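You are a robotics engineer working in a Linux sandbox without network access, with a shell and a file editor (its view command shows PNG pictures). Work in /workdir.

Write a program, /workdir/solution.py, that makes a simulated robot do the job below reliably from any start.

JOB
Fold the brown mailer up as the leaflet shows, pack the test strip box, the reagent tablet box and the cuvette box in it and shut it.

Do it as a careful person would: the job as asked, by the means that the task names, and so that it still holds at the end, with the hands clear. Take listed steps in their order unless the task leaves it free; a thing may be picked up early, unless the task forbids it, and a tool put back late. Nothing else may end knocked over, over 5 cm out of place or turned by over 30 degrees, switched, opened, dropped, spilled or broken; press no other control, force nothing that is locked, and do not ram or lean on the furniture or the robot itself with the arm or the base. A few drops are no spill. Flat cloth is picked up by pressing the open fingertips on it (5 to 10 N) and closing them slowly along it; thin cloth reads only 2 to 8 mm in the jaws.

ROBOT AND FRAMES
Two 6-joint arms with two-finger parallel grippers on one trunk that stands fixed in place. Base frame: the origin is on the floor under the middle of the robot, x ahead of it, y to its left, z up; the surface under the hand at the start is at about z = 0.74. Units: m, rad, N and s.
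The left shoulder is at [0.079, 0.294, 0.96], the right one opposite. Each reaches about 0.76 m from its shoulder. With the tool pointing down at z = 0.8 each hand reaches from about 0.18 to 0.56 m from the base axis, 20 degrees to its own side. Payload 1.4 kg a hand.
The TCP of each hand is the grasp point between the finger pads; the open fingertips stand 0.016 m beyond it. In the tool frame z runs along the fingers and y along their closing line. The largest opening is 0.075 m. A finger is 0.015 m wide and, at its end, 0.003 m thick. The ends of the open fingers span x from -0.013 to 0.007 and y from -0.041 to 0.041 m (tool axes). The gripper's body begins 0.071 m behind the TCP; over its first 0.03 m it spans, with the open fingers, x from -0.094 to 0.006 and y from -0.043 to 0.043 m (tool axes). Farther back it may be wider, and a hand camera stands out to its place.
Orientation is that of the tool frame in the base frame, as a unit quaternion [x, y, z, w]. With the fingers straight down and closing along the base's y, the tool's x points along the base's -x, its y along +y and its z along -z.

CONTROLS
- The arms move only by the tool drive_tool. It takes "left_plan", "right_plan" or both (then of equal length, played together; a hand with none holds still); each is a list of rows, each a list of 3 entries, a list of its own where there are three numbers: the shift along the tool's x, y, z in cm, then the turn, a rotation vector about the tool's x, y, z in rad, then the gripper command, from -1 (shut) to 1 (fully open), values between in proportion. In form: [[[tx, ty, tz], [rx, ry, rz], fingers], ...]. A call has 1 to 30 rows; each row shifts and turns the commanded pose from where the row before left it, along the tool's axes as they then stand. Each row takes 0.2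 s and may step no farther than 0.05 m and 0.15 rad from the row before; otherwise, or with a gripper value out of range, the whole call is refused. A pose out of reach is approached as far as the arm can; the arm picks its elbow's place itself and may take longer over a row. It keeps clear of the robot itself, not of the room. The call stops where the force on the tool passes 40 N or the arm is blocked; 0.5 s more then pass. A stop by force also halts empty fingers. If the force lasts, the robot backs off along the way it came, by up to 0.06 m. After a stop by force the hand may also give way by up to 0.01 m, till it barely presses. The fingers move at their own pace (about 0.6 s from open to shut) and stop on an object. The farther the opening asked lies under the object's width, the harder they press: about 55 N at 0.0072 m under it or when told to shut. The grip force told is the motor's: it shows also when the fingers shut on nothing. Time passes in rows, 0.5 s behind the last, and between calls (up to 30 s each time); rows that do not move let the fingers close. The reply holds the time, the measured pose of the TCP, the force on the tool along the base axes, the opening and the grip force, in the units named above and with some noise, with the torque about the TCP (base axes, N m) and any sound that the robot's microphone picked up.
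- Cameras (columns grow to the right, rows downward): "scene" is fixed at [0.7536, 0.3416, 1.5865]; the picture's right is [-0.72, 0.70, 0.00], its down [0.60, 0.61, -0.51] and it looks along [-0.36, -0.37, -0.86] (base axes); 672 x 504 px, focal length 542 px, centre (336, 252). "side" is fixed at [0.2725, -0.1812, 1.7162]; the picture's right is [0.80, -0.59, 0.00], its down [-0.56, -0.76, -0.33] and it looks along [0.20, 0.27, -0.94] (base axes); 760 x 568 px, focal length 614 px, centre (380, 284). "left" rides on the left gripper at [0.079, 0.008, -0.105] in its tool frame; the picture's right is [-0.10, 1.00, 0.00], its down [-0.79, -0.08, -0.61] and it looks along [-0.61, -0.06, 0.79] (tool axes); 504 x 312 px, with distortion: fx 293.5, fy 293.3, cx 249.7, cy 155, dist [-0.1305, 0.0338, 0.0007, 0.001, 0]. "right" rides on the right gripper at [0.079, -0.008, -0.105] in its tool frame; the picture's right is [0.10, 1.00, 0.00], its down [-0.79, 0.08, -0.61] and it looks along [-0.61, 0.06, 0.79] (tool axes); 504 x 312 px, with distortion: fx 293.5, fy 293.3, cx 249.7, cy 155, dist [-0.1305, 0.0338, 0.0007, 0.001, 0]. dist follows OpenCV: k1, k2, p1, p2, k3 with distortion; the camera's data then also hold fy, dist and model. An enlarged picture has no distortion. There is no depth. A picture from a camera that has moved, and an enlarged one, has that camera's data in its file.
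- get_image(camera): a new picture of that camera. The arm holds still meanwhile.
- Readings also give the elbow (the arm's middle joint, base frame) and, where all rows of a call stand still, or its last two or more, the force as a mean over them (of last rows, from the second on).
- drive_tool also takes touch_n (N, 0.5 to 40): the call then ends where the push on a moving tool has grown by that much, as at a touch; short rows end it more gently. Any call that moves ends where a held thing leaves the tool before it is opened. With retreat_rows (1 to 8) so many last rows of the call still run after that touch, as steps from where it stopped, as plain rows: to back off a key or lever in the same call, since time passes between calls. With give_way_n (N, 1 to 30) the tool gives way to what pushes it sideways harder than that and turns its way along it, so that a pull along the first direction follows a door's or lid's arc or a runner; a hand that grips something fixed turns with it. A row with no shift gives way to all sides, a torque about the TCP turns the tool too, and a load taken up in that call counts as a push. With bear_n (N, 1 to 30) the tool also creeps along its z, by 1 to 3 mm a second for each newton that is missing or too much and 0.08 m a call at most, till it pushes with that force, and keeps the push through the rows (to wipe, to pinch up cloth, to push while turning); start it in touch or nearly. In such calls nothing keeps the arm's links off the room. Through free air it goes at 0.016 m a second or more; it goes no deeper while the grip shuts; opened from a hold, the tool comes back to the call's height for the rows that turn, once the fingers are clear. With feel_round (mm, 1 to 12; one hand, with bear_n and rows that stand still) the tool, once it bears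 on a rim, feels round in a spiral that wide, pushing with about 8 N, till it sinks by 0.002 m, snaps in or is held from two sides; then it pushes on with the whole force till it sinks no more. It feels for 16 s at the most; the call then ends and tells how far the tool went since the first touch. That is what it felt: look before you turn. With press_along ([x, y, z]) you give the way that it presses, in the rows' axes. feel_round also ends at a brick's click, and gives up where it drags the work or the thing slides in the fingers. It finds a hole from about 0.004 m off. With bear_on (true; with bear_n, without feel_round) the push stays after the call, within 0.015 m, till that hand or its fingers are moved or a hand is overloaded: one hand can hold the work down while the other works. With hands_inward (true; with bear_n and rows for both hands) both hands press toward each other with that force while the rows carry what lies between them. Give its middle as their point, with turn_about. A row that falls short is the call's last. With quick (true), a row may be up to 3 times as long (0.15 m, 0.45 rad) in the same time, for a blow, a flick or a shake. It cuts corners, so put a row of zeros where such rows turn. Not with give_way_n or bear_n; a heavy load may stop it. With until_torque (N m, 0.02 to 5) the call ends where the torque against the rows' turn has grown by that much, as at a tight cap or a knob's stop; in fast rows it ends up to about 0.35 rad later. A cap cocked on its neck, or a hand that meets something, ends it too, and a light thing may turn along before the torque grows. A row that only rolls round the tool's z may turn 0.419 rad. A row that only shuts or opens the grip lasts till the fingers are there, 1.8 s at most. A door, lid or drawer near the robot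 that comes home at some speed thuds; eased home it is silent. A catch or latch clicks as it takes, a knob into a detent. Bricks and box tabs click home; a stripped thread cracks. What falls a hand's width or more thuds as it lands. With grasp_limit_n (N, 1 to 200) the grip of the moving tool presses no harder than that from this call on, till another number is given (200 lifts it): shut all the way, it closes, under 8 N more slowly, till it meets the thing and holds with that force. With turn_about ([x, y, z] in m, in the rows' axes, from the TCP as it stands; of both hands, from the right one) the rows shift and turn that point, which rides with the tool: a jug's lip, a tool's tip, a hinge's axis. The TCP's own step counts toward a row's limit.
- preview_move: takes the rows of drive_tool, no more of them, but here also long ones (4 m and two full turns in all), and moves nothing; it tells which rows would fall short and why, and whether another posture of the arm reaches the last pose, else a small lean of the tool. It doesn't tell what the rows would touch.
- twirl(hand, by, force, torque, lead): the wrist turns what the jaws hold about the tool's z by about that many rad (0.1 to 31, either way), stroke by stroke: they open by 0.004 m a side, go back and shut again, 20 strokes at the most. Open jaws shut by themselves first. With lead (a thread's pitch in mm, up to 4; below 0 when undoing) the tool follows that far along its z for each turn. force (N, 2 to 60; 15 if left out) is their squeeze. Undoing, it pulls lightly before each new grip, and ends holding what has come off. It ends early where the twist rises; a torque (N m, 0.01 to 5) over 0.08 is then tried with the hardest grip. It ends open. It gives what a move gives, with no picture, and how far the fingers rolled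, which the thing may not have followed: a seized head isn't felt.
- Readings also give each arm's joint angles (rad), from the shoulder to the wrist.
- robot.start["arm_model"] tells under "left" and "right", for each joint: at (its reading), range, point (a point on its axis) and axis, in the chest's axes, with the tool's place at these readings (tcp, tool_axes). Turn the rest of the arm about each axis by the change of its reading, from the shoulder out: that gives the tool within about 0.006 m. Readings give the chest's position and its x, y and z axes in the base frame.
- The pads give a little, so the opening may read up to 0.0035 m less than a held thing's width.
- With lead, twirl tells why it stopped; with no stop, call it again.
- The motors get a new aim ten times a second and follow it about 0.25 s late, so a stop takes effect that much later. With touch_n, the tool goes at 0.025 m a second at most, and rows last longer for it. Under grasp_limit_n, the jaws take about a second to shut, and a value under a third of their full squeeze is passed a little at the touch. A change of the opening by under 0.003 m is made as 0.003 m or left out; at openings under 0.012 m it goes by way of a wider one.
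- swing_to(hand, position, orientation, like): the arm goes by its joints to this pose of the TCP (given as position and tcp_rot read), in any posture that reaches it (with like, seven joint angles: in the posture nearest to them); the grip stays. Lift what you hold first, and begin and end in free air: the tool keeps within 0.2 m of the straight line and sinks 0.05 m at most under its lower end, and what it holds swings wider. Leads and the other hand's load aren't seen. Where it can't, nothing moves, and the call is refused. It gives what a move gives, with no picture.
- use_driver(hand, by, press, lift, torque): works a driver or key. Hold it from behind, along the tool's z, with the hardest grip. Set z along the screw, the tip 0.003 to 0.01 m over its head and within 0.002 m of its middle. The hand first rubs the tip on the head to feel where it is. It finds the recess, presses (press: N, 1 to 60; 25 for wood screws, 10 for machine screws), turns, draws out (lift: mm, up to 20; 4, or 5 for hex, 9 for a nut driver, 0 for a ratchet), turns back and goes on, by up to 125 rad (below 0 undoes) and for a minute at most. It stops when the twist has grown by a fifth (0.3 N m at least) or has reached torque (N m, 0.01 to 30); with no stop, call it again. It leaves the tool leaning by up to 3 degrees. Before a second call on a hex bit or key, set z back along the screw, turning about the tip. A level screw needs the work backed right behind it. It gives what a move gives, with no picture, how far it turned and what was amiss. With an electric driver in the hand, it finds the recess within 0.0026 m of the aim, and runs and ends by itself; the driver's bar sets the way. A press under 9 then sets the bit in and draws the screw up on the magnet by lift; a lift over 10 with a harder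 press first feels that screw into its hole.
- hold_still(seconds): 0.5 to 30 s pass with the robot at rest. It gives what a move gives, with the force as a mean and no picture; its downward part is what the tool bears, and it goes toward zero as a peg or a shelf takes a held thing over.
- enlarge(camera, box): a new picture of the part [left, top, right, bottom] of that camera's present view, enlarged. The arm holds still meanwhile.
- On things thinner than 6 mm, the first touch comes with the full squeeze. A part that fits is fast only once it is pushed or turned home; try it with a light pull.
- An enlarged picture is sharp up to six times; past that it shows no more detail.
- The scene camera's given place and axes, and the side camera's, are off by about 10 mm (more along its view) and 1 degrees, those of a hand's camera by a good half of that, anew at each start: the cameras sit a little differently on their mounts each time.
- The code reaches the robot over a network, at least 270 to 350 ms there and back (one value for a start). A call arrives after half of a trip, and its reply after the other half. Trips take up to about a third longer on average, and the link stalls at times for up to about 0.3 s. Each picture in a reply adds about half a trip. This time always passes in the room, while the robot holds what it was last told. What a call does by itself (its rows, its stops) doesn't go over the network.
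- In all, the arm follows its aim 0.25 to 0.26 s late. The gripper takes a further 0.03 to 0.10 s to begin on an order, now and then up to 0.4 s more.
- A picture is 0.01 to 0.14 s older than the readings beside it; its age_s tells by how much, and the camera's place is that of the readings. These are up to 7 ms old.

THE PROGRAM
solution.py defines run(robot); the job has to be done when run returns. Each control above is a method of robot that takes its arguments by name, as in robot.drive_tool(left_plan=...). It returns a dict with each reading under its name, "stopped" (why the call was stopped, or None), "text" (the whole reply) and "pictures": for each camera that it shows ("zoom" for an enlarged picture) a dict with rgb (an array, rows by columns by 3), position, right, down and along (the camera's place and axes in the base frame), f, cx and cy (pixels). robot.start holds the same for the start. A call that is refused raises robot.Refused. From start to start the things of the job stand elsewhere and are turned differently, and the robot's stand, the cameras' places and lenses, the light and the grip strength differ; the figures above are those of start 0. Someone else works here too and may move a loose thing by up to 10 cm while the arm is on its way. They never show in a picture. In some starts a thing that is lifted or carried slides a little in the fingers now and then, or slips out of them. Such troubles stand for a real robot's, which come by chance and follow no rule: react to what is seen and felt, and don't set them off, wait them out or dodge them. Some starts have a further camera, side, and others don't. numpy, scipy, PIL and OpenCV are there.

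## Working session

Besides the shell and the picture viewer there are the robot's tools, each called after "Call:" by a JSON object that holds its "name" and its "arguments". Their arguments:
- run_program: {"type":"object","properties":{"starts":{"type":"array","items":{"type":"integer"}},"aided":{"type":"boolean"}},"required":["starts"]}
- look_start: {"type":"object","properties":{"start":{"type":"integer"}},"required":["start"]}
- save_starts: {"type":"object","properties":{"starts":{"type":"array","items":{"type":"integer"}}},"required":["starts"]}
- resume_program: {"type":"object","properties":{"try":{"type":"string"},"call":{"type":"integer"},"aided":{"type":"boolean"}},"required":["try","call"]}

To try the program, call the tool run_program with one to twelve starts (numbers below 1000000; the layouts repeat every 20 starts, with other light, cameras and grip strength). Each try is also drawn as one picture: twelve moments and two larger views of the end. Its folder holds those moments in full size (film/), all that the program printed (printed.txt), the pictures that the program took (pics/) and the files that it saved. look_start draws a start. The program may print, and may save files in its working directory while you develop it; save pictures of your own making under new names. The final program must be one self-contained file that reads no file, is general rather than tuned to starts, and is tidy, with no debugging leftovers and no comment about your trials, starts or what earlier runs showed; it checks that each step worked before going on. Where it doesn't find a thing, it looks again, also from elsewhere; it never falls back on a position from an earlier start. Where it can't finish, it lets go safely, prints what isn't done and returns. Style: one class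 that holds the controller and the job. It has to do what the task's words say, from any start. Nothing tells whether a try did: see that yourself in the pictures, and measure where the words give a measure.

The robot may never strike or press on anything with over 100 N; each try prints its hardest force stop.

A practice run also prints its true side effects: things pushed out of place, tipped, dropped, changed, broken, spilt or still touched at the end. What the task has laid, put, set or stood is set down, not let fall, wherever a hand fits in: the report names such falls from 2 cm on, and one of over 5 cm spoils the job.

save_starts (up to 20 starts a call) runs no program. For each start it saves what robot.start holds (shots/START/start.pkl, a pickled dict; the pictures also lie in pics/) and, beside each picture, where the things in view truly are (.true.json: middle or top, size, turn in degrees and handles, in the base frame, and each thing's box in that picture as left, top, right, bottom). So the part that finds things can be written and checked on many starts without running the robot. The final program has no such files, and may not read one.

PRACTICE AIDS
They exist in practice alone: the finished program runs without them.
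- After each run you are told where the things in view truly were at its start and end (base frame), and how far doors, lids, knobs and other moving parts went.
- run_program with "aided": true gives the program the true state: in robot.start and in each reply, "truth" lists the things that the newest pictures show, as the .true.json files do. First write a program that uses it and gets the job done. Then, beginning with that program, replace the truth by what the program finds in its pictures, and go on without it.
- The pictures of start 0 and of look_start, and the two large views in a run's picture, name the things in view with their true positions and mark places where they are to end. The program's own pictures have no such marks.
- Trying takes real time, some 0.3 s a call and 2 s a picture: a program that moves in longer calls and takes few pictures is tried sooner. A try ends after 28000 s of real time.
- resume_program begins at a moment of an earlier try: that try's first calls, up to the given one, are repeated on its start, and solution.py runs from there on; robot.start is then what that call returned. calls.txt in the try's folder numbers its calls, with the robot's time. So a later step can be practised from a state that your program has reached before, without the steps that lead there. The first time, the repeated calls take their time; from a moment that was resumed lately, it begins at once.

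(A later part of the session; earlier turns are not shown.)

```bash
cd /workdir; cat p1_geom.py p3_ctrl.py
```

```text
"""Folds a roll-end mailer from its flat blank, packs three small boxes in it and shuts it.

Lengths are in mm and angles in degrees. The mailer's own frame has its origin on the table under
the middle of the floor panel, u toward the lid, v to the left and z up.
"""
import contextlib
import itertools
from functools import partial

import cv2
import numpy as np
from scipy.optimize import least_squares
from scipy.spatial.transform import Rotation

HANDS = ('left', 'right')
SIDE = {'left': 1, 'right': -1}
TABLE = 740.0
CARD = 3.0
TIP = 16.0
OPEN = 75.0
JOINTS = [0, 1, 3, 4, 5, 6]
U, V, Z = np.eye(3)
OTHER = {'left': 'right', 'right': 'left'}
BOXES = {'test strip box': (70, 42, 17), 'reagent tablet box': (66, 40, 18), 'cuvette box': (56, 44, 17)}
BASE = np.zeros(3)  # the place of the robot's own frame
PARKED = 430.0  # boxes wait this far to the side, clear of the folding
ROBOT_FRONT = 172.0  # the hands stay ahead of this x, clear of the robot's frame

# An arm's errors: joint offsets, turn and shift of its mount, turn and shift of its camera (rad, mm).
USUAL_ERRORS = np.r_[0, 0.018, 0, 0, 0, 0, 0, -0.0165, 0, 0, 0, -2.5, np.zeros(6)]
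ERROR_SPREAD = np.r_[0.015, 0.008, 0.006, 0.06, 0.06, 0.05, 0.006, 0.006, 0.004, 18, 12, 3, [0.008] * 3, [4] * 3]
WRIST_STOP, ELBOW_STOP = 1.45, 0.55  # rad; the wrist bends no more than this, and the elbow no less
WRIST_SAG = (7e-5, 6e-5)  # rad per mm that the hand's weight hangs off the two wrist joints
JOINT_STIFFNESS = np.array([300, 400, 250, 17, 15, 11]) * 1000.0  # N mm per rad
CAMERA = np.array([79, 8, -105])  # on the left hand, from its TCP
FINGER_ENDS = np.array([[5.1, 39.8, 15.5], [5.1, -39.8, 15.5]])  # as the hand's camera sees them
HAND_CORNERS = np.array([(x, k * y, z) for k in (1, -1) for x, y, z in (
    (-94, 55, -58), (100, 20, -116), (100, 20, -150), (-44, 60, -200))], float)  # from the fingertips

# Postures of the left hand for taking pictures: the fingertips' place, then heading and leans.
CALIBRATION = [((-40, 130, 160), (0, 0, 0)), ((0, 170, 70), (0, 0, 25)), ((110, 130, 60), (0, -20, 15)),
               ((30, 170, 80), (-90, 0, 0)), ((0, 125, 100), (45, 0, 10)), ((-50, 125, 70), (-20, -12, 0))]
OVERVIEW = [((300, 200, 230), (0, 0, 10)), ((400, 130, 200), (0, -15, 10)), ((300, 350, 230), (-60, 0, 10))]
SEARCH = [((385, 250, 210), (-90, -10, 0)), ((385, 380, 210), (-90, -10, 0)), ((370, 500, 210), (-70, -10, -12)),
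          ((400, 400, 200), (0, -15, 0))]
WATCH = [((-30, 160, 170), (0, -10, 20)), ((10, 170, 170), (-90, -10, 10)), ((-40, 190, 110), (-45, 0, 15))]

# The way of the finger that rolls a side wall: v, z, the leans, the opening and the push along v and z.
SIDE_ROLL = [(205, 9, -10, 56, 0, 0, 0), (198, 30, -12, 56, 0, -0.5, 1.5), (183, 56, -16, 56, 0, -1, 1.5),
             (160, 82, -20, 56, 30, -1.5, 1), (132, 98, -24, 56, 58, -2, 0.5), (104, 103, -28, 56, 60, -2.5, 0),
             (84, 102, -28, 56, 60, -5, -1), (68, 97, -28, 54, 60, -4.5, -3), (54, 80, -28, 35, 56, -2, -5),
             (50, 62, -28, 18, 54, 0, -6), (50, 45, -28, 5, 52, 2, -6), (54, 28, -28, 0, 48, 3, -5),
             (56, 20, -28, 0, 46, 3, -3)]

# The way of the fingers that tuck the flap in: the angles of lid and flap, how far down the flap
# the finger bears, the lean and the push along u and z.
TUCK = [(47, 74, 22, -4, 0, -3), (50, 82, 26, -12, 1, -3.5), (52, 95, 30, -20, 2.5, -4), (53, 108, 32, -25, 4, -4.5),
        (54, 120, 32, -25, 4.7, -4.8), (59, 119, 31, -25, 4.7, -4.8), (64, 115, 27, -25, 5, -5),
        (69, 110, 22, -25, 5, -5)]


def blank_panels():
    """Name -> (parent, point on the crease, crease axis, outline) for every panel of the blank.

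    The floor's own crease stands for the whole mailer rocking on the foot of its back wall.
    """
    def both(half):
        return half + [(u, -v) for u, v in half[::-1]]

    panels = {
        'floor': (None, (54, 0), V, both([(-54, 98), (54, 98)])),
        'front': ('floor', (-54, 0), V, both([(-54, 95), (-114.5, 95)])),
        'back': ('floor', (54, 0), -V, both([(54, 95), (115, 95)])),
        'lid': ('back', (115, 0), -V, both([(115, 87), (220, 87)])),
        'flap': ('lid', (220, 0), -V, both([(220, 82), (253, 82), (263, 79), (271, 71), (273.7, 61)]))}
    ear = [(57, 95), (57.3, 140.5), (61, 144), (97.5, 144), (112.5, 120), (112.5, 95)]
    for hand, k in SIDE.items():
        for name, parent, crease, outline in (
                ('front ear', 'front', 95, [(-u, v) for u, v in ear]),
                ('back ear', 'back', 95, ear),
                ('outer', 'floor', 98.3, [(-55, 98.3), (-55, 159.4), (55, 159.4), (55, 98.3)]),
                ('top', hand + ' outer', 159.4, [(-51.5, 159.4), (-51.5, 166), (51.5, 166), (51.5, 159.4)]),
                ('inner', hand + ' top', 166, [(-51.5, 166), (-47.7, 224.5), (47.7, 224.5), (51.5, 166)]),
                ('front tab', hand + ' inner', 224.5, [(-38.5, 224.5), (-36.5, 228), (-20.5, 228), (-18, 224.5)]),
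                ('back tab', hand + ' inner', 224.5, [(38.5, 224.5), (36.5, 228), (20.5, 228), (18, 224.5)]),
                ('wing', 'lid', 87, [(117.5, 87), (121, 102), (129, 114), (143, 127), (162, 138.5),
                                     (195, 138.5), (212, 87)])):
            panels[f'{hand} {name}'] = (parent, (0, k * crease), k * U, [(u, k * v) for u, v in outline])
    return panels


PANELS = blank_panels()


def turn(vector):
    """The rotation matrix of a rotation vector in rad."""
    return cv2.Rodrigues(np.asarray(vector, float))[0]


def turn_vector(matrix):
    return Rotation.from_matrix(matrix).as_rotvec()


def about(axis, degrees):
    return turn(np.asarray(axis, float) * np.radians(degrees))


def cos_sin(degrees):
    return np.cos(np.radians(degrees)), np.sin(np.radians(degrees))


def attitude(heading, lean_u=0, lean_v=0):
    """A tool orientation: the fingers flare toward heading, and the wrist leans toward u and v."""
    return about(V, lean_u) @ about(U, -lean_v) @ about(Z, heading) @ np.diag([-1.0, 1.0, -1.0])


def stance(hand, tip, angles, opening=None, push=None):
    """A station as given for the left hand, and its mirror image for the right one."""
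    mirror = np.array([1, SIDE[hand], 1])
    return (mirror * tip, attitude(*np.multiply(angles, [SIDE[hand], 1, SIDE[hand]])), opening,
            None if push is None else mirror * push)


def shifted(station, shift):
    return (station[0] + shift, *station[1:3])


def backed(station, distance):
    return shifted(station, -distance * station[1][:, 2])


def closing_line(tool, toward):
    """The direction from the middle of the jaws to the finger that lies toward this side."""
    return tool[:, 1] * np.sign(tool[:, 1] @ toward)


def frame_of(place):
    """Rotation and origin of a thing that lies on the table at (x, y, yaw)."""
    return about(Z, place[2]), np.array([place[0], place[1], TABLE])


def panel_frames(folds):
    """Rotation and shift of each panel in the mailer's frame, given the angles of the creases."""
    frames = {}
    for name, (parent, point, axis, _) in PANELS.items():
        rot, shift = frames.get(parent, (np.eye(3), np.zeros(3)))
        if folds.get(name):
            bend, pivot = about(axis, folds[name]), np.array([*point, CARD / 2])
            rot, shift = rot @ bend, shift + rot @ (pivot - bend @ pivot)
        frames[name] = rot, shift
    return frames


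def on_panel(name, point, folds):
    """Where a point of the flat blank is with these folds, and which way its panel's inside faces."""
    rot, shift = panel_frames(folds)[name]
    return rot @ point + shift, rot[:, 2]


def chain(arm, joints):
    """TCP, tool axes, joint points and joint axes of the nominal arm at these joint angles."""
    rot, shift, points, axes = np.eye(3), np.zeros(3), [], []
    for point, axis, angle in zip(arm['points'], arm['axes'], joints - arm['at']):
        points.append(rot @ point + shift)
        axes.append(rot @ axis)
        step = turn(axis * angle)
        rot, shift = rot @ step, shift + rot @ (point - step @ point)
    return rot @ arm['tcp'] + shift, rot @ arm['tool'], np.array(points), np.array(axes)


def true_chain(arm, joints, errors):
    """Like chain, with the arm's errors: six joint offsets, then the turn and shift of its mount."""
    tcp, tool, points, axes = chain(arm, joints)
    hand = tcp + tool @ [-35, 0, -85]
    sag = np.zeros(6)
    for j in (3, 4):
        sag[j] = WRIST_SAG[j - 3] * np.cross(hand - points[j], -Z) @ axes[j]
    tcp, tool, points, axes = chain(arm, joints + errors[:6] + sag)
    rot, foot = turn(errors[6:9]), arm['points'][0]
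    shift = foot - rot @ foot + errors[9:12]
    return rot @ tcp + shift, rot @ tool, points @ rot.T + shift, axes @ rot.T


def solve_joints(forward, tcp, tool, joints):
    """The joint angles near the given ones at which forward() gives this pose, and the miss in mm."""
    for _ in range(40):
        at, rot, points, axes = forward(joints)
        miss = np.r_[tcp - at, 200 * turn_vector(tool @ rot.T)]
        if np.linalg.norm(miss) < 0.02:
            break
        slope = np.r_[np.cross(axes, at - points).T, 200 * axes.T]
        step = np.linalg.solve(slope.T @ slope + 10 * np.eye(6), slope.T @ miss)
        joints = joints + step * min(1, 0.4 / np.abs(step).max())
    return joints, np.linalg.norm(miss)


def rows_between(starts, ends, step, spin):
    """The (TCP, attitude) of both hands, row by row, as their fingertips go straight from starts to ends."""
    tips = {hand: [tcp + TIP * tool[:, 2] for tcp, tool in (starts[hand], ends[hand])] for hand in HANDS}
    turns = {hand: turn_vector(starts[hand][1].T @ ends[hand][1]) for hand in HANDS}
    count = int(np.ceil(max(0.5, *(np.linalg.norm(b - a) / step for a, b in tips.values()),
                            *(np.degrees(np.linalg.norm(vector)) / spin for vector in turns.values()))))
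    for share in np.arange(1, count + 1) / count:
        tools = {hand: starts[hand][1] @ turn(share * turns[hand]) for hand in HANDS}
        yield {hand: (a + share * (b - a) - TIP * tools[hand][:, 2], tools[hand]) for hand, (a, b) in tips.items()}


def within_limits(arm, tcp, tool, joints, wrist_stop):
    """The pose, leant about the fingertips if the wrist or the elbow would reach its end, and its joints."""
    tip = tcp + TIP * tool[:, 2]
    for _ in range(15):
        solved = solve_joints(partial(chain, arm), tcp, tool, joints)[0]
        excess = max(solved[3] - wrist_stop, 0.5 * (ELBOW_STOP - solved[2]))
        if excess < 0.005:
            break
        tool = turn(-0.4 * min(excess, 0.2) * chain(arm, solved)[3][3]) @ tool
        tcp = tip - TIP * tool[:, 2]
    return (tcp, tool), solved


def nominal_arm(model, chest):
    axes = np.array(model['axis'])[JOINTS]
    return {'at': np.array(model['at'])[JOINTS], 'range': np.array(model['range'])[JOINTS],
            'axes': axes / np.linalg.norm(axes, axis=1, keepdims=True),
            'points': (np.array(model['point'])[JOINTS] + chest) * 1000,
            'tcp': (np.array(model['tcp']) + chest) * 1000,
            'tool': Rotation.from_matrix(np.array(model['tool_axes']).T).as_matrix()}


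class Trouble(Exception):
    """A step of the job could not be done."""


class Interrupted(Trouble):
    """A move did not go as planned; the step can be tried again."""


class Slipped(Interrupted):
    """What the fingers pressed on has slid out of them."""


class MailerPacker:
    """The controller of both arms, and the job."""

    def __init__(self, robot):
        self.robot = robot
        self.reading = robot.start
        chest = np.array(robot.start['chest position'])
        self.arms = {hand: nominal_arm(robot.start['arm_model'][hand], chest) for hand in HANDS}
        self.errors = {hand: USUAL_ERRORS.copy() for hand in HANDS}
        self.aim = {hand: self.read_pose(hand) for hand in HANDS}
        self.opening = {hand: self.gap(hand) for hand in HANDS}
        self.place = None
        self.folds = dict.fromkeys(PANELS, 0.0)
        self.free_depth = None
        self.boxes = {}
        self.views = []
        self.clicks = 0

    # ---- Where the hands are

    def read_pose(self, hand):
        return (np.array(self.reading[hand + '_position']) * 1000,
                Rotation.from_quat(self.reading[hand + '_tcp_rot']).as_matrix())

    def gap(self, hand):
        return self.reading[hand + '_finger_gap'] * 1000

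    def joints(self, hand):
        coarse = np.array(self.reading[hand + '_joint angles'])[JOINTS]
        return solve_joints(lambda q: chain(self.arms[hand], q), *self.read_pose(hand), coarse)[0]

    def pose(self, hand, place=None):
        """Where the middle between the fingertips truly is, and the attitude, in the mailer's frame."""
        tcp, tool = true_chain(self.arms[hand], self.joints(hand), self.errors[hand])[:2]
        rot, origin = frame_of(self.place if place is None else place)
        return rot.T @ (tcp + TIP * tool[:, 2] - origin), rot.T @ tool

    # ---- Moving

    def command_for(self, hand, tip, tool, push, joints, place):
        """The pose to command so that the fingertips stand at tip and exert push."""
        arm, errors = self.arms[hand], self.errors[hand]
        rot, origin = frame_of(place)
        tip, tool = rot @ tip + origin, rot @ tool
        joints = solve_joints(lambda q: true_chain(arm, q, errors), tip - TIP * tool[:, 2], tool, joints)[0]
        points, axes = true_chain(arm, joints, errors)[2:]
        give = (np.cross(axes, tip - points) @ (rot @ push[:3]) + axes @ (rot @ push[3:])) / JOINT_STIFFNESS
        return chain(arm, joints + give)[:2]

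    def wrist_stop(self, hand):
        return WRIST_STOP - max(self.errors[hand][3], 0)

    def can_reach(self, hand, station):
        """Whether a hand can take a station over the table, clear of the robot and of what stands behind."""
        arm, (tip, tool) = self.arms[hand], station[:2]
        joints, miss = solve_joints(lambda q: true_chain(arm, q, self.errors[hand]),
                                    tip + TABLE * Z - TIP * tool[:, 2], tool, self.joints(hand))
        margin = np.minimum(joints - arm['range'][:, 0], arm['range'][:, 1] - joints).min()
        x, y, z = (tip + HAND_CORNERS @ tool.T).T
        hits = (x < ROBOT_FRONT) & (z < 200) | (x > self.free_depth + 20) & (np.abs(y) < 280)
        hits |= np.hypot(x - arm['points'][1, 0], y - arm['points'][1, 1]) < 80
        return (miss < 1 and margin > 0.06 and joints[2] > ELBOW_STOP and joints[3] < self.wrist_stop(hand)
                and not hits.any())

    def move(self, left=None, right=None, step=45, spin=8, place=None, **options):
        """Drives each hand through its stations, both in step with each other.

        A station is (tip, attitude[, opening[, push]]). step and spin limit a row, in mm and degrees.
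        """
        place = self.place if place is None else place
        ways = {hand: [] if way is None else way if isinstance(way, list) else [way]
                for hand, way in zip(HANDS, (left, right))}
        joints, rows = {hand: self.joints(hand) for hand in HANDS}, {hand: [] for hand in HANDS}
        for k in range(max(map(len, ways.values()))):
            ends, moving = dict(self.aim), [hand for hand in HANDS if k < len(ways[hand])]
            for hand in moving:
                tip, tool, opening, push = (*ways[hand][k], None, None)[:4]
                push = np.r_[[] if push is None else push, np.zeros(6)][:6]
                ends[hand] = self.command_for(hand, np.array(tip, float), tool, push, joints[hand], place)
                self.opening[hand] = self.opening[hand] if opening is None else opening
            for poses in list(rows_between(self.aim, ends, step, spin)):
                for hand in moving:
                    poses[hand], joints[hand] = within_limits(self.arms[hand], *poses[hand], joints[hand],
                                                              self.wrist_stop(hand))
                for aim in list(rows_between(self.aim, poses, 46, 8.4)):
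                    for hand, (tcp, tool) in self.aim.items():
                        rows[hand].append([(tool.T @ (aim[hand][0] - tcp) / 10).tolist(),
                                           turn_vector(tool.T @ aim[hand][1]).tolist(),
                                           float(np.clip(2 * self.opening[hand] / OPEN - 1, -1, 1))])
                    self.aim = aim
        for k in range(0, len(rows['left']), 30):
            self.reading = self.robot.drive_tool(left_plan=rows['left'][k:k + 30],
                                                 right_plan=rows['right'][k:k + 30], **options)
            self.clicks += self.reading['text'].count('click')
            if self.reading['stopped'] or 'out of reach' in self.reading['text']:
                reason = self.reading['stopped'] or 'a pose was out of reach'
                self.settle()
                raise (Slipped if 'left the tool' in reason else Interrupted)(reason)

    def drive(self, hand, way, **options):
        self.move(**{hand: way}, **options)

    def sweep(self, hand, stick, start, end, drift):
        """Pushes a panel round its crease, which shifts by drift(), from the angle start to end.

        stick(angle) gives the station. The finger is kept on its arc, a little ahead of where it has got to.
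        """
        angles = np.arange(start - 20, end + 20)
        arc = np.array([stick(angle)[0] for angle in angles])
        reached, offset = start, np.zeros(3)
        for _ in range(int(end - start) // 10 + 3):
            tip, tool, opening, push = stick(min(reached + 14, end))
            self.drive(hand, (tip + drift() + offset, tool, opening, push), step=8)
            misses = arc + drift() - self.pose(hand)[0]
            nearest = np.linalg.norm(misses, axis=1).argmin()
            offset += 0.7 * misses[nearest] + push * (angles[nearest] < reached + 5)
            offset *= min(1, 22 / np.linalg.norm(offset))
            reached = max(reached, angles[nearest])
            if reached >= end:
                return

    def guide(self, hand, stations):
        """Takes a hand through its stations, making up for how far its load pushes it off each."""
        offset = np.zeros(3)
        for tip, tool, opening, push in stations:
            for _ in range(3):
                with contextlib.suppress(Slipped):
                    self.drive(hand, [(tip + offset, tool, opening, push)] * 2, step=5)
                miss = tip - self.pose(hand)[0]
                offset = tool @ np.clip(tool.T @ (offset + 0.7 * miss), [-20, -20, -5], [20, 20, 4])
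                if np.linalg.norm(miss) < 3:
                    break

    def rider(self, hand, point):
        """A function that tells how far a point that rides with this hand has gone since now."""
        tip, tool = self.pose(hand)
        arm = tool.T @ (np.array(point) - tip)

        def drift():
            tip_now, tool_now = self.pose(hand)
            return tip_now + tool_now @ arm - point
        return drift

    def wait(self, seconds):
        self.reading = self.robot.hold_still(seconds=seconds)

    def settle(self):
        """Sets the commanded poses anew where the hands stand; a stop leaves them uncertain."""
        for hand in HANDS:
            tcp, tool = self.aim[hand] = self.read_pose(hand)
            with contextlib.suppress(self.robot.Refused):
                self.reading = self.robot.swing_to(hand=hand, position=(tcp / 1000).tolist(),
                                                   orientation=Rotation.from_matrix(tool).as_quat().tolist(),
                                                   like=self.reading[hand + '_joint angles'])

    def pinches_card(self, hand):
        return 0.5 < self.gap(hand) < 7

    def let_go(self):
        """Opens the grips and draws the hands back along their fingers, one that steadies the card last."""
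        for hand in sorted(HANDS, key=self.pinches_card):
            gap = self.gap(hand)
            here = (*self.pose(hand, BASE), 26 if self.pinches_card(hand) else 0 if gap < 1 else max(gap + 8, 56))
            with contextlib.suppress(Interrupted):
                self.drive(hand, [here] * 4 + [backed(here, np.clip(170 - here[0][2], 0, 100))], place=BASE,
                           step=20, grasp_limit_n=200)

    def attempt(self, action, done, *outcomes, tries=3):
        """Repeats an action till a look shows its result. outcomes are the folds that it may leave."""
        reason = 'it did not take'
        for _ in range(tries):
            if done():
                return
            try:
                action()
            except Interrupted as trouble:
                reason = str(trouble)
                self.let_go()
            self.survey(*outcomes)
        if not done():
            raise Trouble(reason)

    # ---- Seeing

    def view_of(self, name, picture):
        """A picture with its camera's true pose and the maps that the fits use."""
        view = {key: picture[key] for key in ('rgb', 'f', 'fy', 'cx', 'cy', 'dist') if key in picture}
        view['rot'] = Rotation.from_matrix([picture['right'], picture['down'], picture['along']]).as_matrix()
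        view['eye'] = np.array(picture['position']) * 1000
        view['brown'] = brownness(view['rgb'])
        view['hidden'] = np.zeros(view['brown'].shape, np.uint8)
        view['depth'] = 900.0
        if name in HANDS:
            tcp, tool = self.read_pose(name)
            view.update(depth=145.0, joints=self.joints(name),
                        mount=(view['rot'] @ tool, tool.T @ (view['eye'] - tcp)))
            view['rot'], view['eye'] = self.hand_camera(name, view, self.errors[name])
            view['hidden'] = own_fingers(view['rgb']).astype(np.uint8)
            view['brown'][view['hidden'] > 0] = 0
        return view

    def hand_camera(self, hand, view, errors):
        tcp, tool = true_chain(self.arms[hand], view['joints'], errors)[:2]
        return view['mount'][0] @ turn(-errors[12:15]) @ tool.T, tcp + tool @ (view['mount'][1] + errors[15:])

    def look(self, name):
        """A picture, taken again if the arm was still swinging."""
        for _ in range(3):
            view = self.view_of(name, self.robot.get_image(camera=name)['pictures'][name])
            if name not in HANDS or np.linalg.norm(view['mount'][1] - CAMERA * [1, SIDE[name], 1]) < 2.5:
                break
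            self.wait(1)
        return view

    def look_from(self, postures, hands=HANDS, place=None):
        """Pictures by the hands' cameras from these postures."""
        views = []
        for posture in postures:
            with contextlib.suppress(Interrupted):
                self.move(**{hand: [stance(hand, *posture, OPEN)] * 2 for hand in hands}, place=place)
            views += [self.look(hand) for hand in hands]
        return views

    def solve_errors(self, shots):
        """Finds both arms' errors and the blank's place from hand pictures fitted to the flat blank."""
        start, ends = self.place.copy(), {}
        for hand in HANDS:
            views = [view for name, view, _, _ in shots if name == hand]
            light = np.percentile([view['rgb'].max(2) for view in views], 70, axis=0).astype(np.float32)
            rot, eye = views[0]['mount']
            ends[hand] = views[0], [fingertip_pixel(light, guess)
                                    for guess in to_pixels(views[0], (FINGER_ENDS - eye) @ rot.T)]

        def state(z):
            return ({hand: USUAL_ERRORS + ERROR_SPREAD * z[18 * k:][:18] for k, hand in enumerate(HANDS)},
                    start + z[36:] * [30, 30, 5])

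        def misses(z):
            errors, place = state(z)
            true_rot, true_origin = frame_of(place)
            out = [z]
            for hand, view, (seen_rot, seen_origin), weight in shots:
                back = seen_rot @ true_rot.T
                rot, eye = self.hand_camera(hand, view, errors[hand])
                rot, eye = rot @ back.T, back @ (eye - true_origin) + seen_origin
                out.append(weight @ np.r_[turn_vector(view['rot'] @ rot.T),
                                          view['rot'] @ (eye + view['depth'] * rot[2] - view['eye'])
                                          - view['depth'] * Z])
            for hand, (view, pixels) in ends.items():
                rot, eye = view['mount'][0] @ turn(-errors[hand][12:15]), view['mount'][1] + errors[hand][15:]
                out.append(2 * (to_pixels(view, (FINGER_ENDS - eye) @ rot.T) - pixels).ravel())
            return np.concatenate(out)

        result = least_squares(misses, np.zeros(39), loss='soft_l1', f_scale=2, max_nfev=15)
        self.errors, self.place = state(result.x)
        return result.cost / len(shots)

    def calibrate(self):
        """Looks at the flat blank from several postures to learn where the hands truly are."""
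        level = np.array([np.clip(self.place[0], 340, 380), self.place[1], 0])
        shots = []
        for posture in CALIBRATION:
            for hand, view in zip(HANDS, self.look_from([posture], place=level)):
                place = rough_fit([view], self.place, {})[0]
                fit = fit_mailer([view], place, {}, [1e-3] * 3, camera_doubt=(4.5, 15), reach=24)
                if fit and fit['count'] > 70:
                    spread = 2 * fit['spread'][3:, 3:] + np.diag([np.radians(0.1) ** 2] * 3 + [0.16] * 3)
                    shots.append((hand, fit['views'][0], frame_of(place),
                                  np.linalg.cholesky(np.linalg.inv(spread)).T))
        return (all(sum(shot[0] == hand for shot in shots) >= 4 for hand in HANDS)
                and self.solve_errors(shots) < 12)

    def viewpoint(self):
        return np.clip(self.place, [300, -30, -10], [430, 30, 10])

    def survey(self, *outcomes, hands=HANDS):
        """Looks at the mailer to find its place and folds, which are as before or near one of the outcomes."""
        self.views = self.look_from(WATCH, hands, self.viewpoint())
        self.estimate(self.views, outcomes)

    def estimate(self, views, outcomes):
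        views = [against_table(view, self.free_depth) for view in views]
        creases = [name for name in PANELS if any(name in outcome for outcome in outcomes)]
        doubts = {name: 2 for name in ('front', 'back', 'lid')} | {name: 8 for name in creases}
        start = self.place
        for _ in range(4):
            place, folds = max((rough_fit(views, start, {**self.folds, **outcome}, creases)
                                for outcome in (*outcomes, {})), key=lambda state: covered_card(views, *state))
            fit = fit_mailer(views, place, folds, [5, 5, 2], doubts, reach=10)
            if not fit or fit['count'] < 0.3 * fit['expected']:
                start = wide_fit(views, start, self.folds)
            elif np.linalg.norm((fit['place'] - start)[:2]) > 25:
                start = fit['place']
            else:
                self.place, self.folds = fit['place'], fit['folds']
                return
        raise Trouble('the mailer is not where it was')
```

```bash
cd /workdir; cat p4_job.py
```

```text
    def get_ready(self):
        """Finds the blank, calibrates both arms on it and measures the free table."""
        views = [self.view_of(name, picture) for name, picture in self.robot.start['pictures'].items()]
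        for posture in OVERVIEW:
            score, self.place = find_blank(views + self.look_from([posture], place=BASE) + [self.look('scene')])
            if score > 0.3 and self.calibrate():
                self.free_depth = free_depth(self.look_from(OVERVIEW[:2], place=BASE), self.place)
                return
            views = []
        raise Trouble('the flat blank was not found')

    # ---- The small boxes

    def side_of(self, place):
        return 'left' if place[1] > 0 else 'right'

    def in_mailer_frame(self, place):
        return np.r_[(about(Z, -self.place[2]) @ (place - self.place))[:2], place[2] - self.place[2]]

    def rest(self):
        with contextlib.suppress(Interrupted):
            self.move(**{hand: stance(hand, *WATCH[0]) for hand in HANDS}, place=self.viewpoint())

    def close_look(self, name, place):
        """The place of a box as seen from close above, or None if it is not about there."""
        hand = self.side_of(place)
        for lean, heading in itertools.product((0, -17, 15, -33, -45), (0, -45, 45, -90)):
            station = backed(self.box_grip(place, SIDE[hand] * heading, lean, OPEN), 115)
            if self.can_reach(hand, station):
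                with contextlib.suppress(Interrupted):
                    self.drive(hand, [station] * 2, place=BASE)
                found = [(score, seen) for score, seen in find_boxes(self.look(hand), name)
                         if score > 0.7 and np.linalg.norm((seen - place)[:2]) < 130]
                return max(found, key=lambda item: item[0])[1] if found else None
        return None

    def search(self):
        """For each box the likely places on the table, the likeliest first."""
        self.rest()
        views = self.look_from(SEARCH, place=BASE)
        self.rest()
        places = {}
        for name in BOXES:
            found = [(score, place) for view in views for score, place in find_boxes(view, name)
                     if score > 0.35 and (place[0] < self.free_depth - 15 or abs(place[1]) > 240)]
            places[name] = [place for _, place in sorted(found, key=lambda item: -item[0])]
        return places

    def locate(self, name):
        """Looks for a box where it was last, then all over the table."""
        guesses = [self.boxes[name]] if name in self.boxes else []
        for _ in range(3):
            for guess in guesses[:4]:
                place = self.close_look(name, guess)
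                if place is not None:
                    self.boxes[name] = place
                    return place
            found = self.search()
            self.boxes = {**{key: places[0] for key, places in found.items() if places}, **self.boxes}
            guesses = found[name]
        raise Trouble(f'the {name} was not found')

    def box_grip(self, place, heading, lean, opening=0, lift=0):
        """The station that holds a box across its width, with the wrist leaning along its length."""
        yaw = about(Z, heading)
        return np.array([*place[:2], 6 + lift]) + yaw @ U * lean / 4, yaw @ attitude(0, lean, 0), opening

    def grips(self, hand, place, leans):
        """The headings and leans at which a hand can take a box."""
        heading = (place[2] + 90) % 180 - 90
        return [(turned, lean) for lean in leans for turned in (heading, heading - np.copysign(180, heading))
                if all(self.can_reach(hand, self.box_grip(place, turned, lean, lift=lift)) for lift in (0, 70))]

    def pick_up(self, hand, name, heading, lean):
        place, width = self.boxes[name], BOXES[name][1]
        self.drive(hand, [self.box_grip(place, heading, lean, width + 24, lift) for lift in (70, 25, 0)],
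                   place=BASE, step=25)
        self.drive(hand, [self.box_grip(place, heading, lean)] * 6, place=BASE, grasp_limit_n=16)
        if abs(self.gap(hand) - width) > 5:
            raise Interrupted(f'the {name} was missed')

    def carry(self, hand, name, way, place):
        """Carries a box along these stations and sets it down at the last."""
        try:
            self.drive(hand, way, place=place, step=25)
        finally:
            self.boxes[name] = np.r_[self.pose(hand, BASE)[0][:2], 0]
        width = self.gap(hand)
        if width < BOXES[name][1] - 6:
            raise Interrupted(f'the {name} slipped out')
        loose = (*way[-1][:2], width + 6)
        self.drive(hand, [loose] * 3 + [shifted(loose, 25 * Z), shifted(loose, [-5, 0, 90])], place=place,
                   step=25, grasp_limit_n=200)

    def slide_nearer(self, name):
        """Slides a box that cannot be gripped where it lies toward the middle of the hand's reach."""
        place = self.boxes[name]
        hand, top = self.side_of(place), np.r_[place[:2], BOXES[name][2] - 1]
        way = np.r_[430 - place[0], SIDE[hand] * 330 - place[1], 0]
        way *= min(1, 100 / np.linalg.norm(way))
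        for lean in (0, -20, 15, -35, 28, -50):
            tool = attitude(-SIDE[hand] * 90, lean, 0)
            if all(self.can_reach(hand, (tip, tool)) for tip in (top, top + 45 * Z, top + way)):
                self.drive(hand, [(top + z * Z, tool, 0) for z in (45, 6, 1)], place=BASE, step=25)
                self.drive(hand, [(tip, tool, 0, -6 * Z) for tip in (top, top + way, top + way)]
                           + [(top + way + z * Z, tool, 0) for z in (3, 45)], place=BASE, step=12)
                self.boxes[name] = place + way
                return
        raise Trouble(f'the {name} is out of reach')

    def park(self, name):
        """Moves a box to a free spot at the side of the table, with its length along x."""
        place = self.boxes[name]
        hand = self.side_of(place)
        others = [other[:2] for key, other in self.boxes.items() if key != name]
        spots = [np.array([x, SIDE[hand] * PARKED, 0]) for x in (380, 490, 430, 350, 460, 520, 335, 550)]
        plans = ((grip, spot) for grip in self.grips(hand, place, (0, -17, -33, 15)) for spot in spots
                 if all(np.linalg.norm(spot[:2] - other) > 92 for other in others)
                 and (0, grip[1]) in self.grips(hand, spot, grip[1:]))
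        grip, spot = next(plans, (None, None))
        if not grip:
            return self.slide_nearer(name)
        self.pick_up(hand, name, *grip)
        self.carry(hand, name, [self.box_grip(place, *grip, lift=30), self.box_grip(spot, 0, grip[1], lift=30),
                                self.box_grip(spot, 0, grip[1], lift=6), self.box_grip(spot, 0, grip[1])], BASE)

    def clear_work_area(self):
        """Makes sure that no box lies where the blank or the hands will pass."""
        for name in BOXES:
            for _ in range(5):
                if abs(self.locate(name)[1]) > PARKED - 35:
                    break
                try:
                    self.park(name)
                except Interrupted:
                    self.let_go()
            else:
                raise Trouble(f'the {name} could not be moved aside')
        self.rest()

    def put_in(self, name, slot):
        place = self.locate(name)
        hand = self.side_of(place)
        grip = next(iter(self.grips(hand, place, [-33])), None)
        if not grip:
            return self.park(name)
        self.pick_up(hand, name, *grip)
        rot, tilt = frame_of(self.place)[0], about(U, slot / 6)

        def over(v, lift, tilted=np.eye(3)):
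            tip, tool, _ = self.box_grip((4, v), 0, -33, lift=lift)
            return rot @ tip + [*self.place[:2], 0], rot @ tilted @ tool, 0

        beside = SIDE[hand] * 200
        self.carry(hand, name, [self.box_grip(place, *grip, lift=30), over(beside, 30), over(beside * 0.8, 88),
                                *(over(slot, lift + abs(slot) / 18, tilt) for lift in (85, 30, 12, CARD))], BASE)

    def is_packed(self, name):
        u, v, _ = self.in_mailer_frame(self.boxes[name])
        return abs(u) < 60 and abs(v) < 130 and max(share_inside(view, name, self.place) for view in self.views) > 0.35

    # ---- The front and back walls

    def drag(self, goal, u, v):
        """Slides the mailer to goal under the fingertips, which press on it at u and at v on each side."""
        count = int(max(np.linalg.norm((goal - self.place)[:2]) / 10, abs(goal[2] - self.place[2]) / 4)) + 2
        ways, ends = {}, {}
        for hand, k in SIDE.items():
            path = [about(Z, place[2]) @ [u, k * v, 2] + [place[0], place[1], 0]
                    for place in np.linspace(self.place, goal, count)]
            tool = about(Z, (self.place[2] + goal[2]) / 2) @ attitude(k * 60, -6, k * 10)
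            push = 12 * (0.35 * (path[-1] - path[0]) / (np.linalg.norm(path[-1] - path[0]) + 1) - Z)
            ways[hand] = ([(path[0] + z * Z, tool, 0) for z in (60, 6, 1)] + [(path[0], tool, 0, -12 * Z)]
                          + [(tip, tool, 0, push) for tip in path])
            ends[hand] = ways[hand][-1]
        self.move(**ways, place=BASE)
        short = {hand: (ends[hand][0] - self.pose(hand, BASE)[0]) * [1, 1, 0] for hand in HANDS}
        self.move(**{hand: [(tip + 1.5 * short[hand], tool, 0, push)] * 2 + [(tip, tool, 0, -12 * Z)]
                     + [(tip + z * Z, tool, 0) for z in (2, 50)] for hand, (tip, tool, _, push) in ends.items()},
                  place=BASE)
        self.place = goal

    def bring_to(self, least, most):
        """Sets the mailer straight in front of the robot, with its middle between these x."""
        def there():
            return least < self.place[0] < most and abs(self.place[1]) < 15 and abs(self.place[2]) < 4

        spot = (80, 120) if self.folds['back'] < 5 else (-10, 135)
        self.attempt(partial(self.drag, np.array([max(most - 8, (least + most) / 2), 0, 0]), *spot), there, tries=4)

    def prise(self, wall):
        """Lifts a flat wall a little: one finger holds its crease down, the other takes its edge up."""
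        outward = U if wall == 'back' else -U

        def lever(angle, span=56, press=32, share=0.0, opening=0):
            rot, shift = panel_frames({wall: angle})[wall]
            tool = rot @ turn(np.cross(Z, outward) * 3 / span) @ attitude(-90)
            across, force = closing_line(tool, rot @ outward), -press * Z
            edge = rot @ ((115.5 if opening else 112.5) * outward + 104 * V) + shift
            return (edge - 1.2 * Z - across * span / 2, tool, opening,
                    np.r_[force, np.cross(across * span * (share - 0.5), force)])

        down, up = self.holder(-15, -70, attitude(0, 0, -30), 12)
        ready = lever(0, 64, 0, opening=64)
        self.move([shifted(ready, 40 * Z), shifted(ready, 12 * Z)], down[0])
        self.move(right=down)
        self.drive('left', [shifted(ready, 4 * Z), shifted(ready, 1.5 * Z), lever(0, 64, share=0.35, opening=64)], step=5)
        self.drive('left', [lever(0, 57, share=0.25)] * 6, grasp_limit_n=17)
        for angle in (5, 10, 15, 20, 26, 32, 38, 38, 38, 26, 15):
            if self.gap('left') < 48:
                raise Interrupted(f'the {wall} wall slipped from the finger')
            self.drive('left', lever(angle), spin=4)
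        loose = lever(15, 62, 0, opening=self.gap('left') + 7)
        self.drive('left', [(*lever(15)[:2], loose[2], -20 * Z)] * 2 + [loose, backed(loose, 50)], grasp_limit_n=200)
        self.move(right=up)

    def holder(self, u, v, tool, press, pull=0):
        """The stations that bring shut fingertips down to hold the card, and those that lift them."""
        on = (np.array([u, v, 2.0]), tool, 0)
        return ([backed(on, 50), shifted(on, 6 * Z), shifted(on, Z), (*on, -press / 2 * Z), (*on, [pull, 0, -press])],
                [shifted(on, 2 * Z), shifted(on, 10 * Z), backed(on, 50)])

    def lift_back(self):
        """Takes the lid's left wing between the open fingers and swings the back wall half up."""
        def fork(angle, push=0, out=0):
            tool, rot = about(-V, 15 + angle / 4) @ attitude(0, 0, 60), about(-V, angle)
            edge = [54, 138.5 + out, CARD / 2] + rot @ [131, 0, -CARD / 2]
            return (edge + 16 * tool[:, 2] - 6 * tool[:, 0] + 15 * closing_line(tool, Z), tool, 30,
                    push * rot @ [0, -0.4, 1])

        down, up = self.holder(-5, -30, attitude(90, -20, -30), 20)
        start = self.folds['back'] - 2.5
        self.move(stance('left', (140, 190, 90), (-45, 0, 30), 30), down[0])
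        self.move(fork(start, out=35), down)
        self.move(fork(start), step=15)
        self.move([fork(angle, 2.2) for angle in np.linspace(start + 9, 110, 10)], step=20)
        self.wait(4)
        self.move([fork(angle) for angle in (95, 80, 65, 55)] + [fork(55, out=60)], step=20)
        self.move(right=up)
        self.folds['floor'] = 0

    def overfold_front(self):
        """Pushes the front wall so far over that it springs back to upright."""
        def stick(angle, push=0, off=0, over=10):
            tool = attitude(np.interp(angle, [90, 140], [90, 125]), -18, -25)
            radius, over = np.interp(angle, [90, 115], [60, 50]), np.interp(angle, [90, 120], [over, 0])
            tip = [-54, -28, CARD / 2] + about(V, angle) @ [-radius, 0, -CARD / 2]
            return tip + over * tool[:, 2] - (4 + off) * U, tool, 0, push * about(V, max(angle, 45)) @ Z

        down, up = self.holder(30, -26, attitude(-90, 8, 30), 26, -3)
        start = self.folds['front']
        self.move(down[0], shifted(stick(start, off=8), 50 * Z))
        self.move(down, stick(start, off=8))
        self.move(right=[stick(start, 3)] * 3, step=8)
        self.move(right=[stick(angle, 7.5) for angle in (20, 30, 45, 60, 72) if angle > start], step=8)
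        for push in (7.5, 9.5, 11.5):  # the finger may go deeper only once the wall is steep
            if self.pose('right')[0][0] < -82:
                self.move(right=[stick(72, push, over=9)] * 2)
        self.move(right=[stick(angle, 6 if angle < 125 else 7.5, over=18)
                         for angle in (78, 90, 105, 120, 130, 140, 146, 150, 150)], step=8)
        self.wait(6)
        self.move(right=[stick(angle) for angle in (130, 110, 90)] + [stick(75, off=5), backed(stick(75, off=5), 60)],
                  step=15)
        self.move(up)

    def overfold_back(self):
        """Draws the back wall and the lid so far over that they spring back to upright."""
        def stick(angle, radius, lean_u, lean_v, over=0, push=0, off=0):
            tool, rot = attitude(-90, lean_u, lean_v), about(-V, angle)
            return ([54, -20, CARD / 2] + rot @ [radius, 0, -CARD / 2] + over * tool[:, 2]
                    + (4 + off) * closing_line(tool, U), tool, 0, push * rot[:, 2])

        down, up = self.holder(0, -150, attitude(0, 0, -30), 20)
        start = self.folds['back']
        self.move(stance('left', (60, 120, 250), (-90, -35, 40), 0), stance('right', (-20, 190, 100), (0, 0, 30), 0))
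< truncated lines 277-279 >
...angle in np.linspace(start + 3, 88, 3)], step=20)
        self.move([stick(100, 220, -15, 25, 25, 1.4), stick(112, 195, 0, 20, 0, 1.5), stick(125, 140, 0, 20, 0, 2.1),
                   stick(135, 85, 0, 20, 0, 3.5)], step=15)
        self.move([stick(angle, 70, 0, 20, 0, 7) for angle in (143, 147, 147)], step=5)
        self.wait(6)
        self.move([stick(135, 85, 0, 20), stick(125, 140, 0, 20), stick(110, 195, 0, 20), stick(95, 220, -20, 30, 20),
                   stick(80, 220, -30, 35, 15), stick(80, 220, -30, 35, -25)], step=25)
        self.move(stance('left', (40, 170, 260), (-45, -10, 30)), up)

    def raise_wall(self, wall, span, action, least, outcome, tries=3):
        """Sets the mailer within this span of x and works on a wall till it stands at least so steep."""
        def lift():
            self.bring_to(*span)
            action()
        self.attempt(lift, lambda: self.folds[wall] > least, outcome, tries=tries)

    # ---- The ears and the side walls

    def vise(self, hand, opening=0, press=0, wall=None, tilt=0):
        """The station of a hand that pinches the front wall; tilt raises the mailer's far side so much."""
        k = SIDE[hand]
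        bend = about(V, (self.folds['front'] if wall is None else wall) - 90)
        tip = [-54, k * 58, CARD / 2] + bend @ (32 * Z)
        pivot = k * (98 if self.folds[hand + ' outer'] > 45 else 228) * V
        roll = about(U, -k * np.degrees(tilt / (abs(pivot[1]) + 228)))
        return roll @ (tip - pivot) + pivot, roll @ bend @ attitude(-k * 90, 0, k * 36), opening, -press * Z

    @contextlib.contextmanager
    def front_wall_held(self, hand):
        wide = self.vise(hand, 36)
        self.drive(hand, [backed(wide, 70), backed(wide, 35), wide])
        self.drive(hand, [self.vise(hand)] * 4)
        if not self.pinches_card(hand):
            raise Interrupted('the front wall was missed')
        self.drive(hand, [self.vise(hand, wall=88, press=press) for press in (5, 14)])
        self.folds['front'] = 88
        yield
        loose = self.vise(hand, 30, wall=87)
        self.drive(hand, [self.vise(hand, wall=88), loose, loose, backed(loose, 80)])

    @contextlib.contextmanager
    def lid_held(self, hand, wall=90, press=0):
        """Pinches the lid from the side, over its wing, and holds it in line with the back wall."""
        def jaws(opening, angle=wall, press=0):
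            bend = about(V, 90 - angle)
            tip, tool = stance(hand, (0, 72, 117), (-90, 0, 70))[:2]
            return [54, 0, CARD / 2] + bend @ tip, bend @ tool, opening, -press * Z

        found = self.folds['back'] + self.folds['lid'] / 2
        wide = jaws(40, found)
        self.drive(hand, [shifted(backed(wide, 110), [-40, 0, 20]), backed(wide, 100), backed(wide, 40), wide])
        self.drive(hand, [jaws(0, found)] * 4)
        if not self.pinches_card(hand):
            raise Interrupted('the lid was missed')
        self.drive(hand, jaws(0, press=press))
        self.folds['lid'] = 0
        yield
        self.drive(hand, [jaws(0)] + [jaws(24)] * 3 + [backed(jaws(24), 100)])

    def fold_ear(self, hand, wall):
        name = f'{hand} {wall} ear'
        u, angles = (88, (80, -30, 33)) if wall == 'back' else (-88, (72, 2, 30))
        tool = stance(hand, 0, angles)[1]

        def stick(angle, off=5, push=0):
            tip, inward = on_panel(name, [u, SIDE[hand] * 133, -off], {**self.folds, name: angle})
            return tip, tool, 0, push * inward

        start = min(self.folds[name], 40)
        behind = stick(start, 26)
        self.drive(hand, [backed(behind, 90), backed(behind, 40), behind])
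        self.drive(hand, [stick(angle, push=2.8) for angle in np.linspace(start, 142, 12)], step=12)
        self.wait(5)
        self.drive(hand, [stick(angle) for angle in (120, 100, 80, 62)] + [backed(stick(62), 90)], step=20)

    def fold_in(self, hand, wall):
        """Folds an ear in while the other hand keeps the ear's wall from giving way."""
        def fold():
            with self.lid_held(other, 87, 4) if wall == 'back' else self.front_wall_held(other):
                self.fold_ear(hand, wall)

        name, other = f'{hand} {wall} ear', OTHER[hand]
        self.attempt(fold, lambda: self.folds[name] >= 55, {name: 86})

    def nudge_back_wall(self, hand):
        """Pushes the back wall upright from behind, so that its ear lies low."""
        def stick(u, v, z, push=0):
            return stance(hand, (u, v, z), (0, 0, 58), 0, -push * U)

        self.drive(hand, [stick(60, 200, 90), stick(92, 150, 50), stick(92, 80, 38)])
        self.drive(hand, [stick(66, 80, 40, 2), stick(60, 80, 40, 5), stick(60, 80, 40, 5)], step=10)
        self.drive(hand, [stick(80, 80, 40), stick(80, 170, 60)])

    def astride(self, hand, v, z, opening=0, press=0, lean=0):
        return stance(hand, (-6, v, z), (0, -28, lean), opening, -press * Z)

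    def roll_over(self, hand):
        """Stands a side wall up and rolls its inner wall over the ears, ending astride of both."""
        k, other, way = SIDE[hand], OTHER[hand], []
        for v, z, lean_u, lean_v, opening, push_v, push_z in SIDE_ROLL:
            tool = about(U, -k * lean_v) @ attitude(0, lean_u, 0)
            way.append(([-6, k * v, z] + k * tool[:, 1] * opening / 2, tool, opening, [0, k * push_v, push_z]))
        if not self.side_is_up(other):
            self.nudge_back_wall(hand)
        if self.folds[hand + ' outer'] < 15:
            self.move(**{hand: [shifted(way[0], [0, k * 45, 62]), shifted(way[0], [0, k * 45, 2])],
                         other: [self.vise(other, wall=90), self.vise(other, wall=92, tilt=40)]})
        else:
            self.drive(hand, [shifted(way[0], [0, k * 45, 62]), shifted(way[0], [0, k * 45, 2])])
        self.drive(hand, way[0])
        self.drive(other, [self.vise(other, wall=90), self.vise(other, wall=91, press=15)], step=5)
        self.drive(hand, way[1:6], step=15)
        for part in (way[6:8], way[8:10], way[10:12], way[12:]):
            self.drive(hand, part, step=10)

    def snap_in(self, hand):
        """Squeezes the inner wall against the outer one, then draws it down till its tabs click home."""
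        astride = partial(self.astride, hand)
        self.drive(hand, [astride(86, 22, 32)] * 2)
        for squeeze, lean in ((18, 0), (22, 3), (26, 6), (31, 8), (37, 10), (45, 10)):
            self.drive(hand, [astride(93, 23, lean=lean)] * 6, grasp_limit_n=squeeze)
            if self.gap(hand) < 11 + 0.4 * lean:
                break
        else:
            raise Interrupted('the inner wall would not go in')
        for z, press in ((23, 0), (22, 10), (20, 16), (17, 20), (14, 22), (11, 22)):
            if self.clicks < 2:
                self.drive(hand, [astride(94, z, 0, press)] * 2)
        self.drive(hand, [astride(94, self.pose(hand)[0][2] + 2)] * 2)
        self.drive(hand, [astride(94, 14, 20)] * 2, grasp_limit_n=200)
        self.drive(hand, backed(astride(95, 10, 22), 100))

    def side_is_up(self, hand):
        return self.folds[hand + ' outer'] > 75  # by itself it would spring half open

    def fold_side(self, hand):
        def fold():
            with self.front_wall_held(OTHER[hand]):
                self.survey(hands=[hand])
                if self.side_is_up(hand):
                    self.drive(hand, [backed(self.astride(hand, 90, 22, 36), distance) for distance in (90, 0)])
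                else:
                    self.clicks = 0
                    self.roll_over(hand)
                self.snap_in(hand)
            self.folds.update({f'{hand} back ear': 90, f'{hand} front ear': 90, 'back': 90})

        self.clicks = 0
        locked, sprung = ({f'{hand} {part}': angle for part, angle in zip(('outer', 'top', 'inner'), angles)}
                          for angles in ((90, 80, 99), (51, 54, 40)))
        self.attempt(fold, lambda: self.side_is_up(hand) and self.clicks > 0, locked, sprung)
        self.folds.update(locked)

    # ---- The lid

    def fold_flap(self, hand):
        def stick(angle, off=5, push=0):
            tip, inward = on_panel('flap', [263, 0, -off], {**self.folds, 'flap': angle})
            lean = np.interp(angle, [0, 90, 130], [-5, -20, -35])
            return tip - 5 * U, stance(hand, 0, (-90, lean, 45))[1], 0, push * inward

        start = np.clip(self.folds['flap'] - 10, 0, 30)
        behind = stick(start, 25)
        self.drive(hand, [shifted(behind, [-30, SIDE[hand] * 120, 30]), backed(behind, 45), behind])
        self.sweep(hand, partial(stick, push=5.5), start, 110, self.rider(OTHER[hand], [54, 0, 167]))
        self.wait(5)
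        self.drive(hand, [stick(angle) for angle in (97, 80, 63, 47)] + [backed(stick(47), 90)], step=20)
        self.drive(hand, stance(hand, (20, 210, 200), (0, 0, 48)))

    def fold_wing(self, hand, top):
        name = hand + ' wing'

        def stick(angle, off=5, push=0):
            tip, inward = on_panel(name, [163, SIDE[hand] * 124, -off], {**self.folds, name: angle})
            lean = np.interp(angle, [0, 60, 150], [10, 0, -14])
            return tip, stance(hand, 0, (78, lean, 50))[1], 0, push * inward

        start = min(self.folds[name], 40)
        behind, drift = stick(start, 22), self.rider(OTHER[hand], [54, SIDE[hand] * 87, 110])
        self.drive(hand, [backed(behind, 110), backed(behind, 45), behind])
        self.drive(hand, [stick(angle, push=4.5) for angle in np.linspace(start, top - 25, 11)], step=12)
        self.sweep(hand, partial(stick, push=4), top - 25, top, drift)
        self.wait(5)
        self.drive(hand, [stick(angle) for angle in (120, 100, 80, 62)] + [backed(stick(62), 90)], step=20)

    def fold_flap_and_right_wing(self):
        with self.lid_held('left'):
            if self.folds['flap'] < 45:
                self.fold_flap('right')
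                self.survey({'flap': 64}, hands=['right'])
            if self.folds['right wing'] < 60:
                self.fold_wing('right', 155)

    def fold_left_wing(self):
        with self.front_wall_held('right'):
            self.survey(hands=['left'])
            self.fold_wing('left', 160)

    def shut(self):
        """Brings the lid down in the open fingers, tucks the flap in and presses the lid home."""
        def cradle(lid, flap, along, lean, push_u=0, push_z=0, slack=0):
            folds, tool = {'back': 90, 'lid': lid, 'flap': flap}, attitude(90, lean, -25)
            across, on_flap = closing_line(tool, U), on_panel('flap', [220 + along, 15, 0], folds)[0]
            corner, inward = on_panel('lid', [220, 0, 0], folds)
            opening = (corner - on_flap) @ inward / (across @ inward) + slack
            return on_flap + across * opening / 2 + 2.5 * Z, tool, opening, [push_u, 0, push_z]

        def presser(lid, opening):
            tool, tip = attitude(90, -25, -25), on_panel('lid', [200, 15, -1], {'back': 90, 'lid': lid})[0]
            return tip - closing_line(tool, U) * opening / 2 + 2.5 * Z, tool, opening, -6 * Z

        def backstop(u=60, v=15, z=42, push=0):
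            return stance('left', (u, v, z), (0, 0, 58), 0, -push * U)

        first = cradle(0, 100, 22, -4, 0, -7, 5)
        self.move([backstop(70, 230, 90), backstop(95, 150, 50), backstop(85), backstop(65)],
                  [([-40, -110, 230], *first[1:3]), shifted(first, [0, -10, 40]), shifted(first, 22 * Z)])
        for station in (first, *(cradle(lid, max(101 - lid, 74), 22, -4, push_u, push_z) for lid, push_u, push_z in (
                (5, -1.5, -8), (12, -1.5, -7), (20, -1, -5.5), (30, -0.8, -4), (40, -0.5, -3.5)))):
            with contextlib.suppress(Slipped):
                self.move(right=station, step=5)
        self.move(backstop(push=0.5))
        self.guide('right', [cradle(*tuck) for tuck in TUCK] + [presser(lid, opening) for lid, opening in (
            (72, 42), (76, 52), (81, 56))])
        for lid in (86, 89, 91):
            self.move(right=[presser(lid, 56)] * 2, step=4)
        self.wait(6)
        last = presser(91, 56)
        self.move([backstop(90, 60, 45), backstop(90, 220, 100)],
                  [shifted(last, 8 * Z), shifted(last, [-30, -120, 100])], step=15)
        self.wait(3)
        self.folds.update({'left wing': 90, 'right wing': 90})

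    # ---- The job

    def steps(self):
        """The job's steps in their order, each with what it does."""
        def prise_back():
            most = min(362, self.free_depth - 292)
            self.raise_wall('back', (most - 30, most), partial(self.prise, 'back'), 8, {'back': 14, 'floor': 13}, 5)

        def until(action, least, outcome):
            return partial(self.attempt, action, lambda: all(self.folds[name] > least[name] for name in least), outcome)

        yield 'find the mailer', self.get_ready
        yield 'make room for folding', self.clear_work_area
        yield 'prise the back wall up', prise_back
        yield 'lift the back wall', until(self.lift_back, {'back': 38}, {'back': 51, 'left wing': 10})
        yield 'prise the front wall up', partial(self.raise_wall, 'front', (338, 366), partial(self.prise, 'front'),
                                                 8, {'front': 14}, 5)
        yield 'fold the front wall', partial(self.raise_wall, 'front', (386, 402), self.overfold_front, 75,
                                             {'front': 88, 'left front ear': -12, 'right front ear': -12})
        yield 'fold the back wall', until(self.overfold_back, {'back': 74},
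                                          {'back': 87, 'front': 72, 'left back ear': -12, 'right back ear': -12})
        for wall in ('front', 'back'):
            for hand in HANDS:
                yield f'fold the {hand} {wall} ear in', partial(self.fold_in, hand, wall)
        for hand in HANDS:
            yield f'roll the {hand} wall', partial(self.fold_side, hand)
        for name, slot in zip(BOXES, (53, 0, -53)):
            yield f'pack the {name}', partial(self.attempt, partial(self.put_in, name, slot),
                                              partial(self.is_packed, name), tries=5)
        yield 'fold the flap and the right wing', until(self.fold_flap_and_right_wing, {'flap': 45, 'right wing': 60},
                                                        {'flap': 64, 'right wing': 88})
        yield 'fold the left wing', until(self.fold_left_wing, {'left wing': 60}, {'left wing': 88})
        yield 'shut the lid', until(self.shut, {'lid': 82}, {'lid': 90, 'flap': 90})

    def do_job(self):
        steps = list(self.steps())
        for number, (text, step) in enumerate(steps):
            try:
                step()
            except (Trouble, self.robot.Refused) as trouble:
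                self.let_go()
                print(f'Could not {text}: {trouble}. Not done:', ', '.join(text for text, _ in steps[number:]))
                return
        print('The mailer is folded, packed and shut.')


def run(robot):
    MailerPacker(robot).do_job()
```

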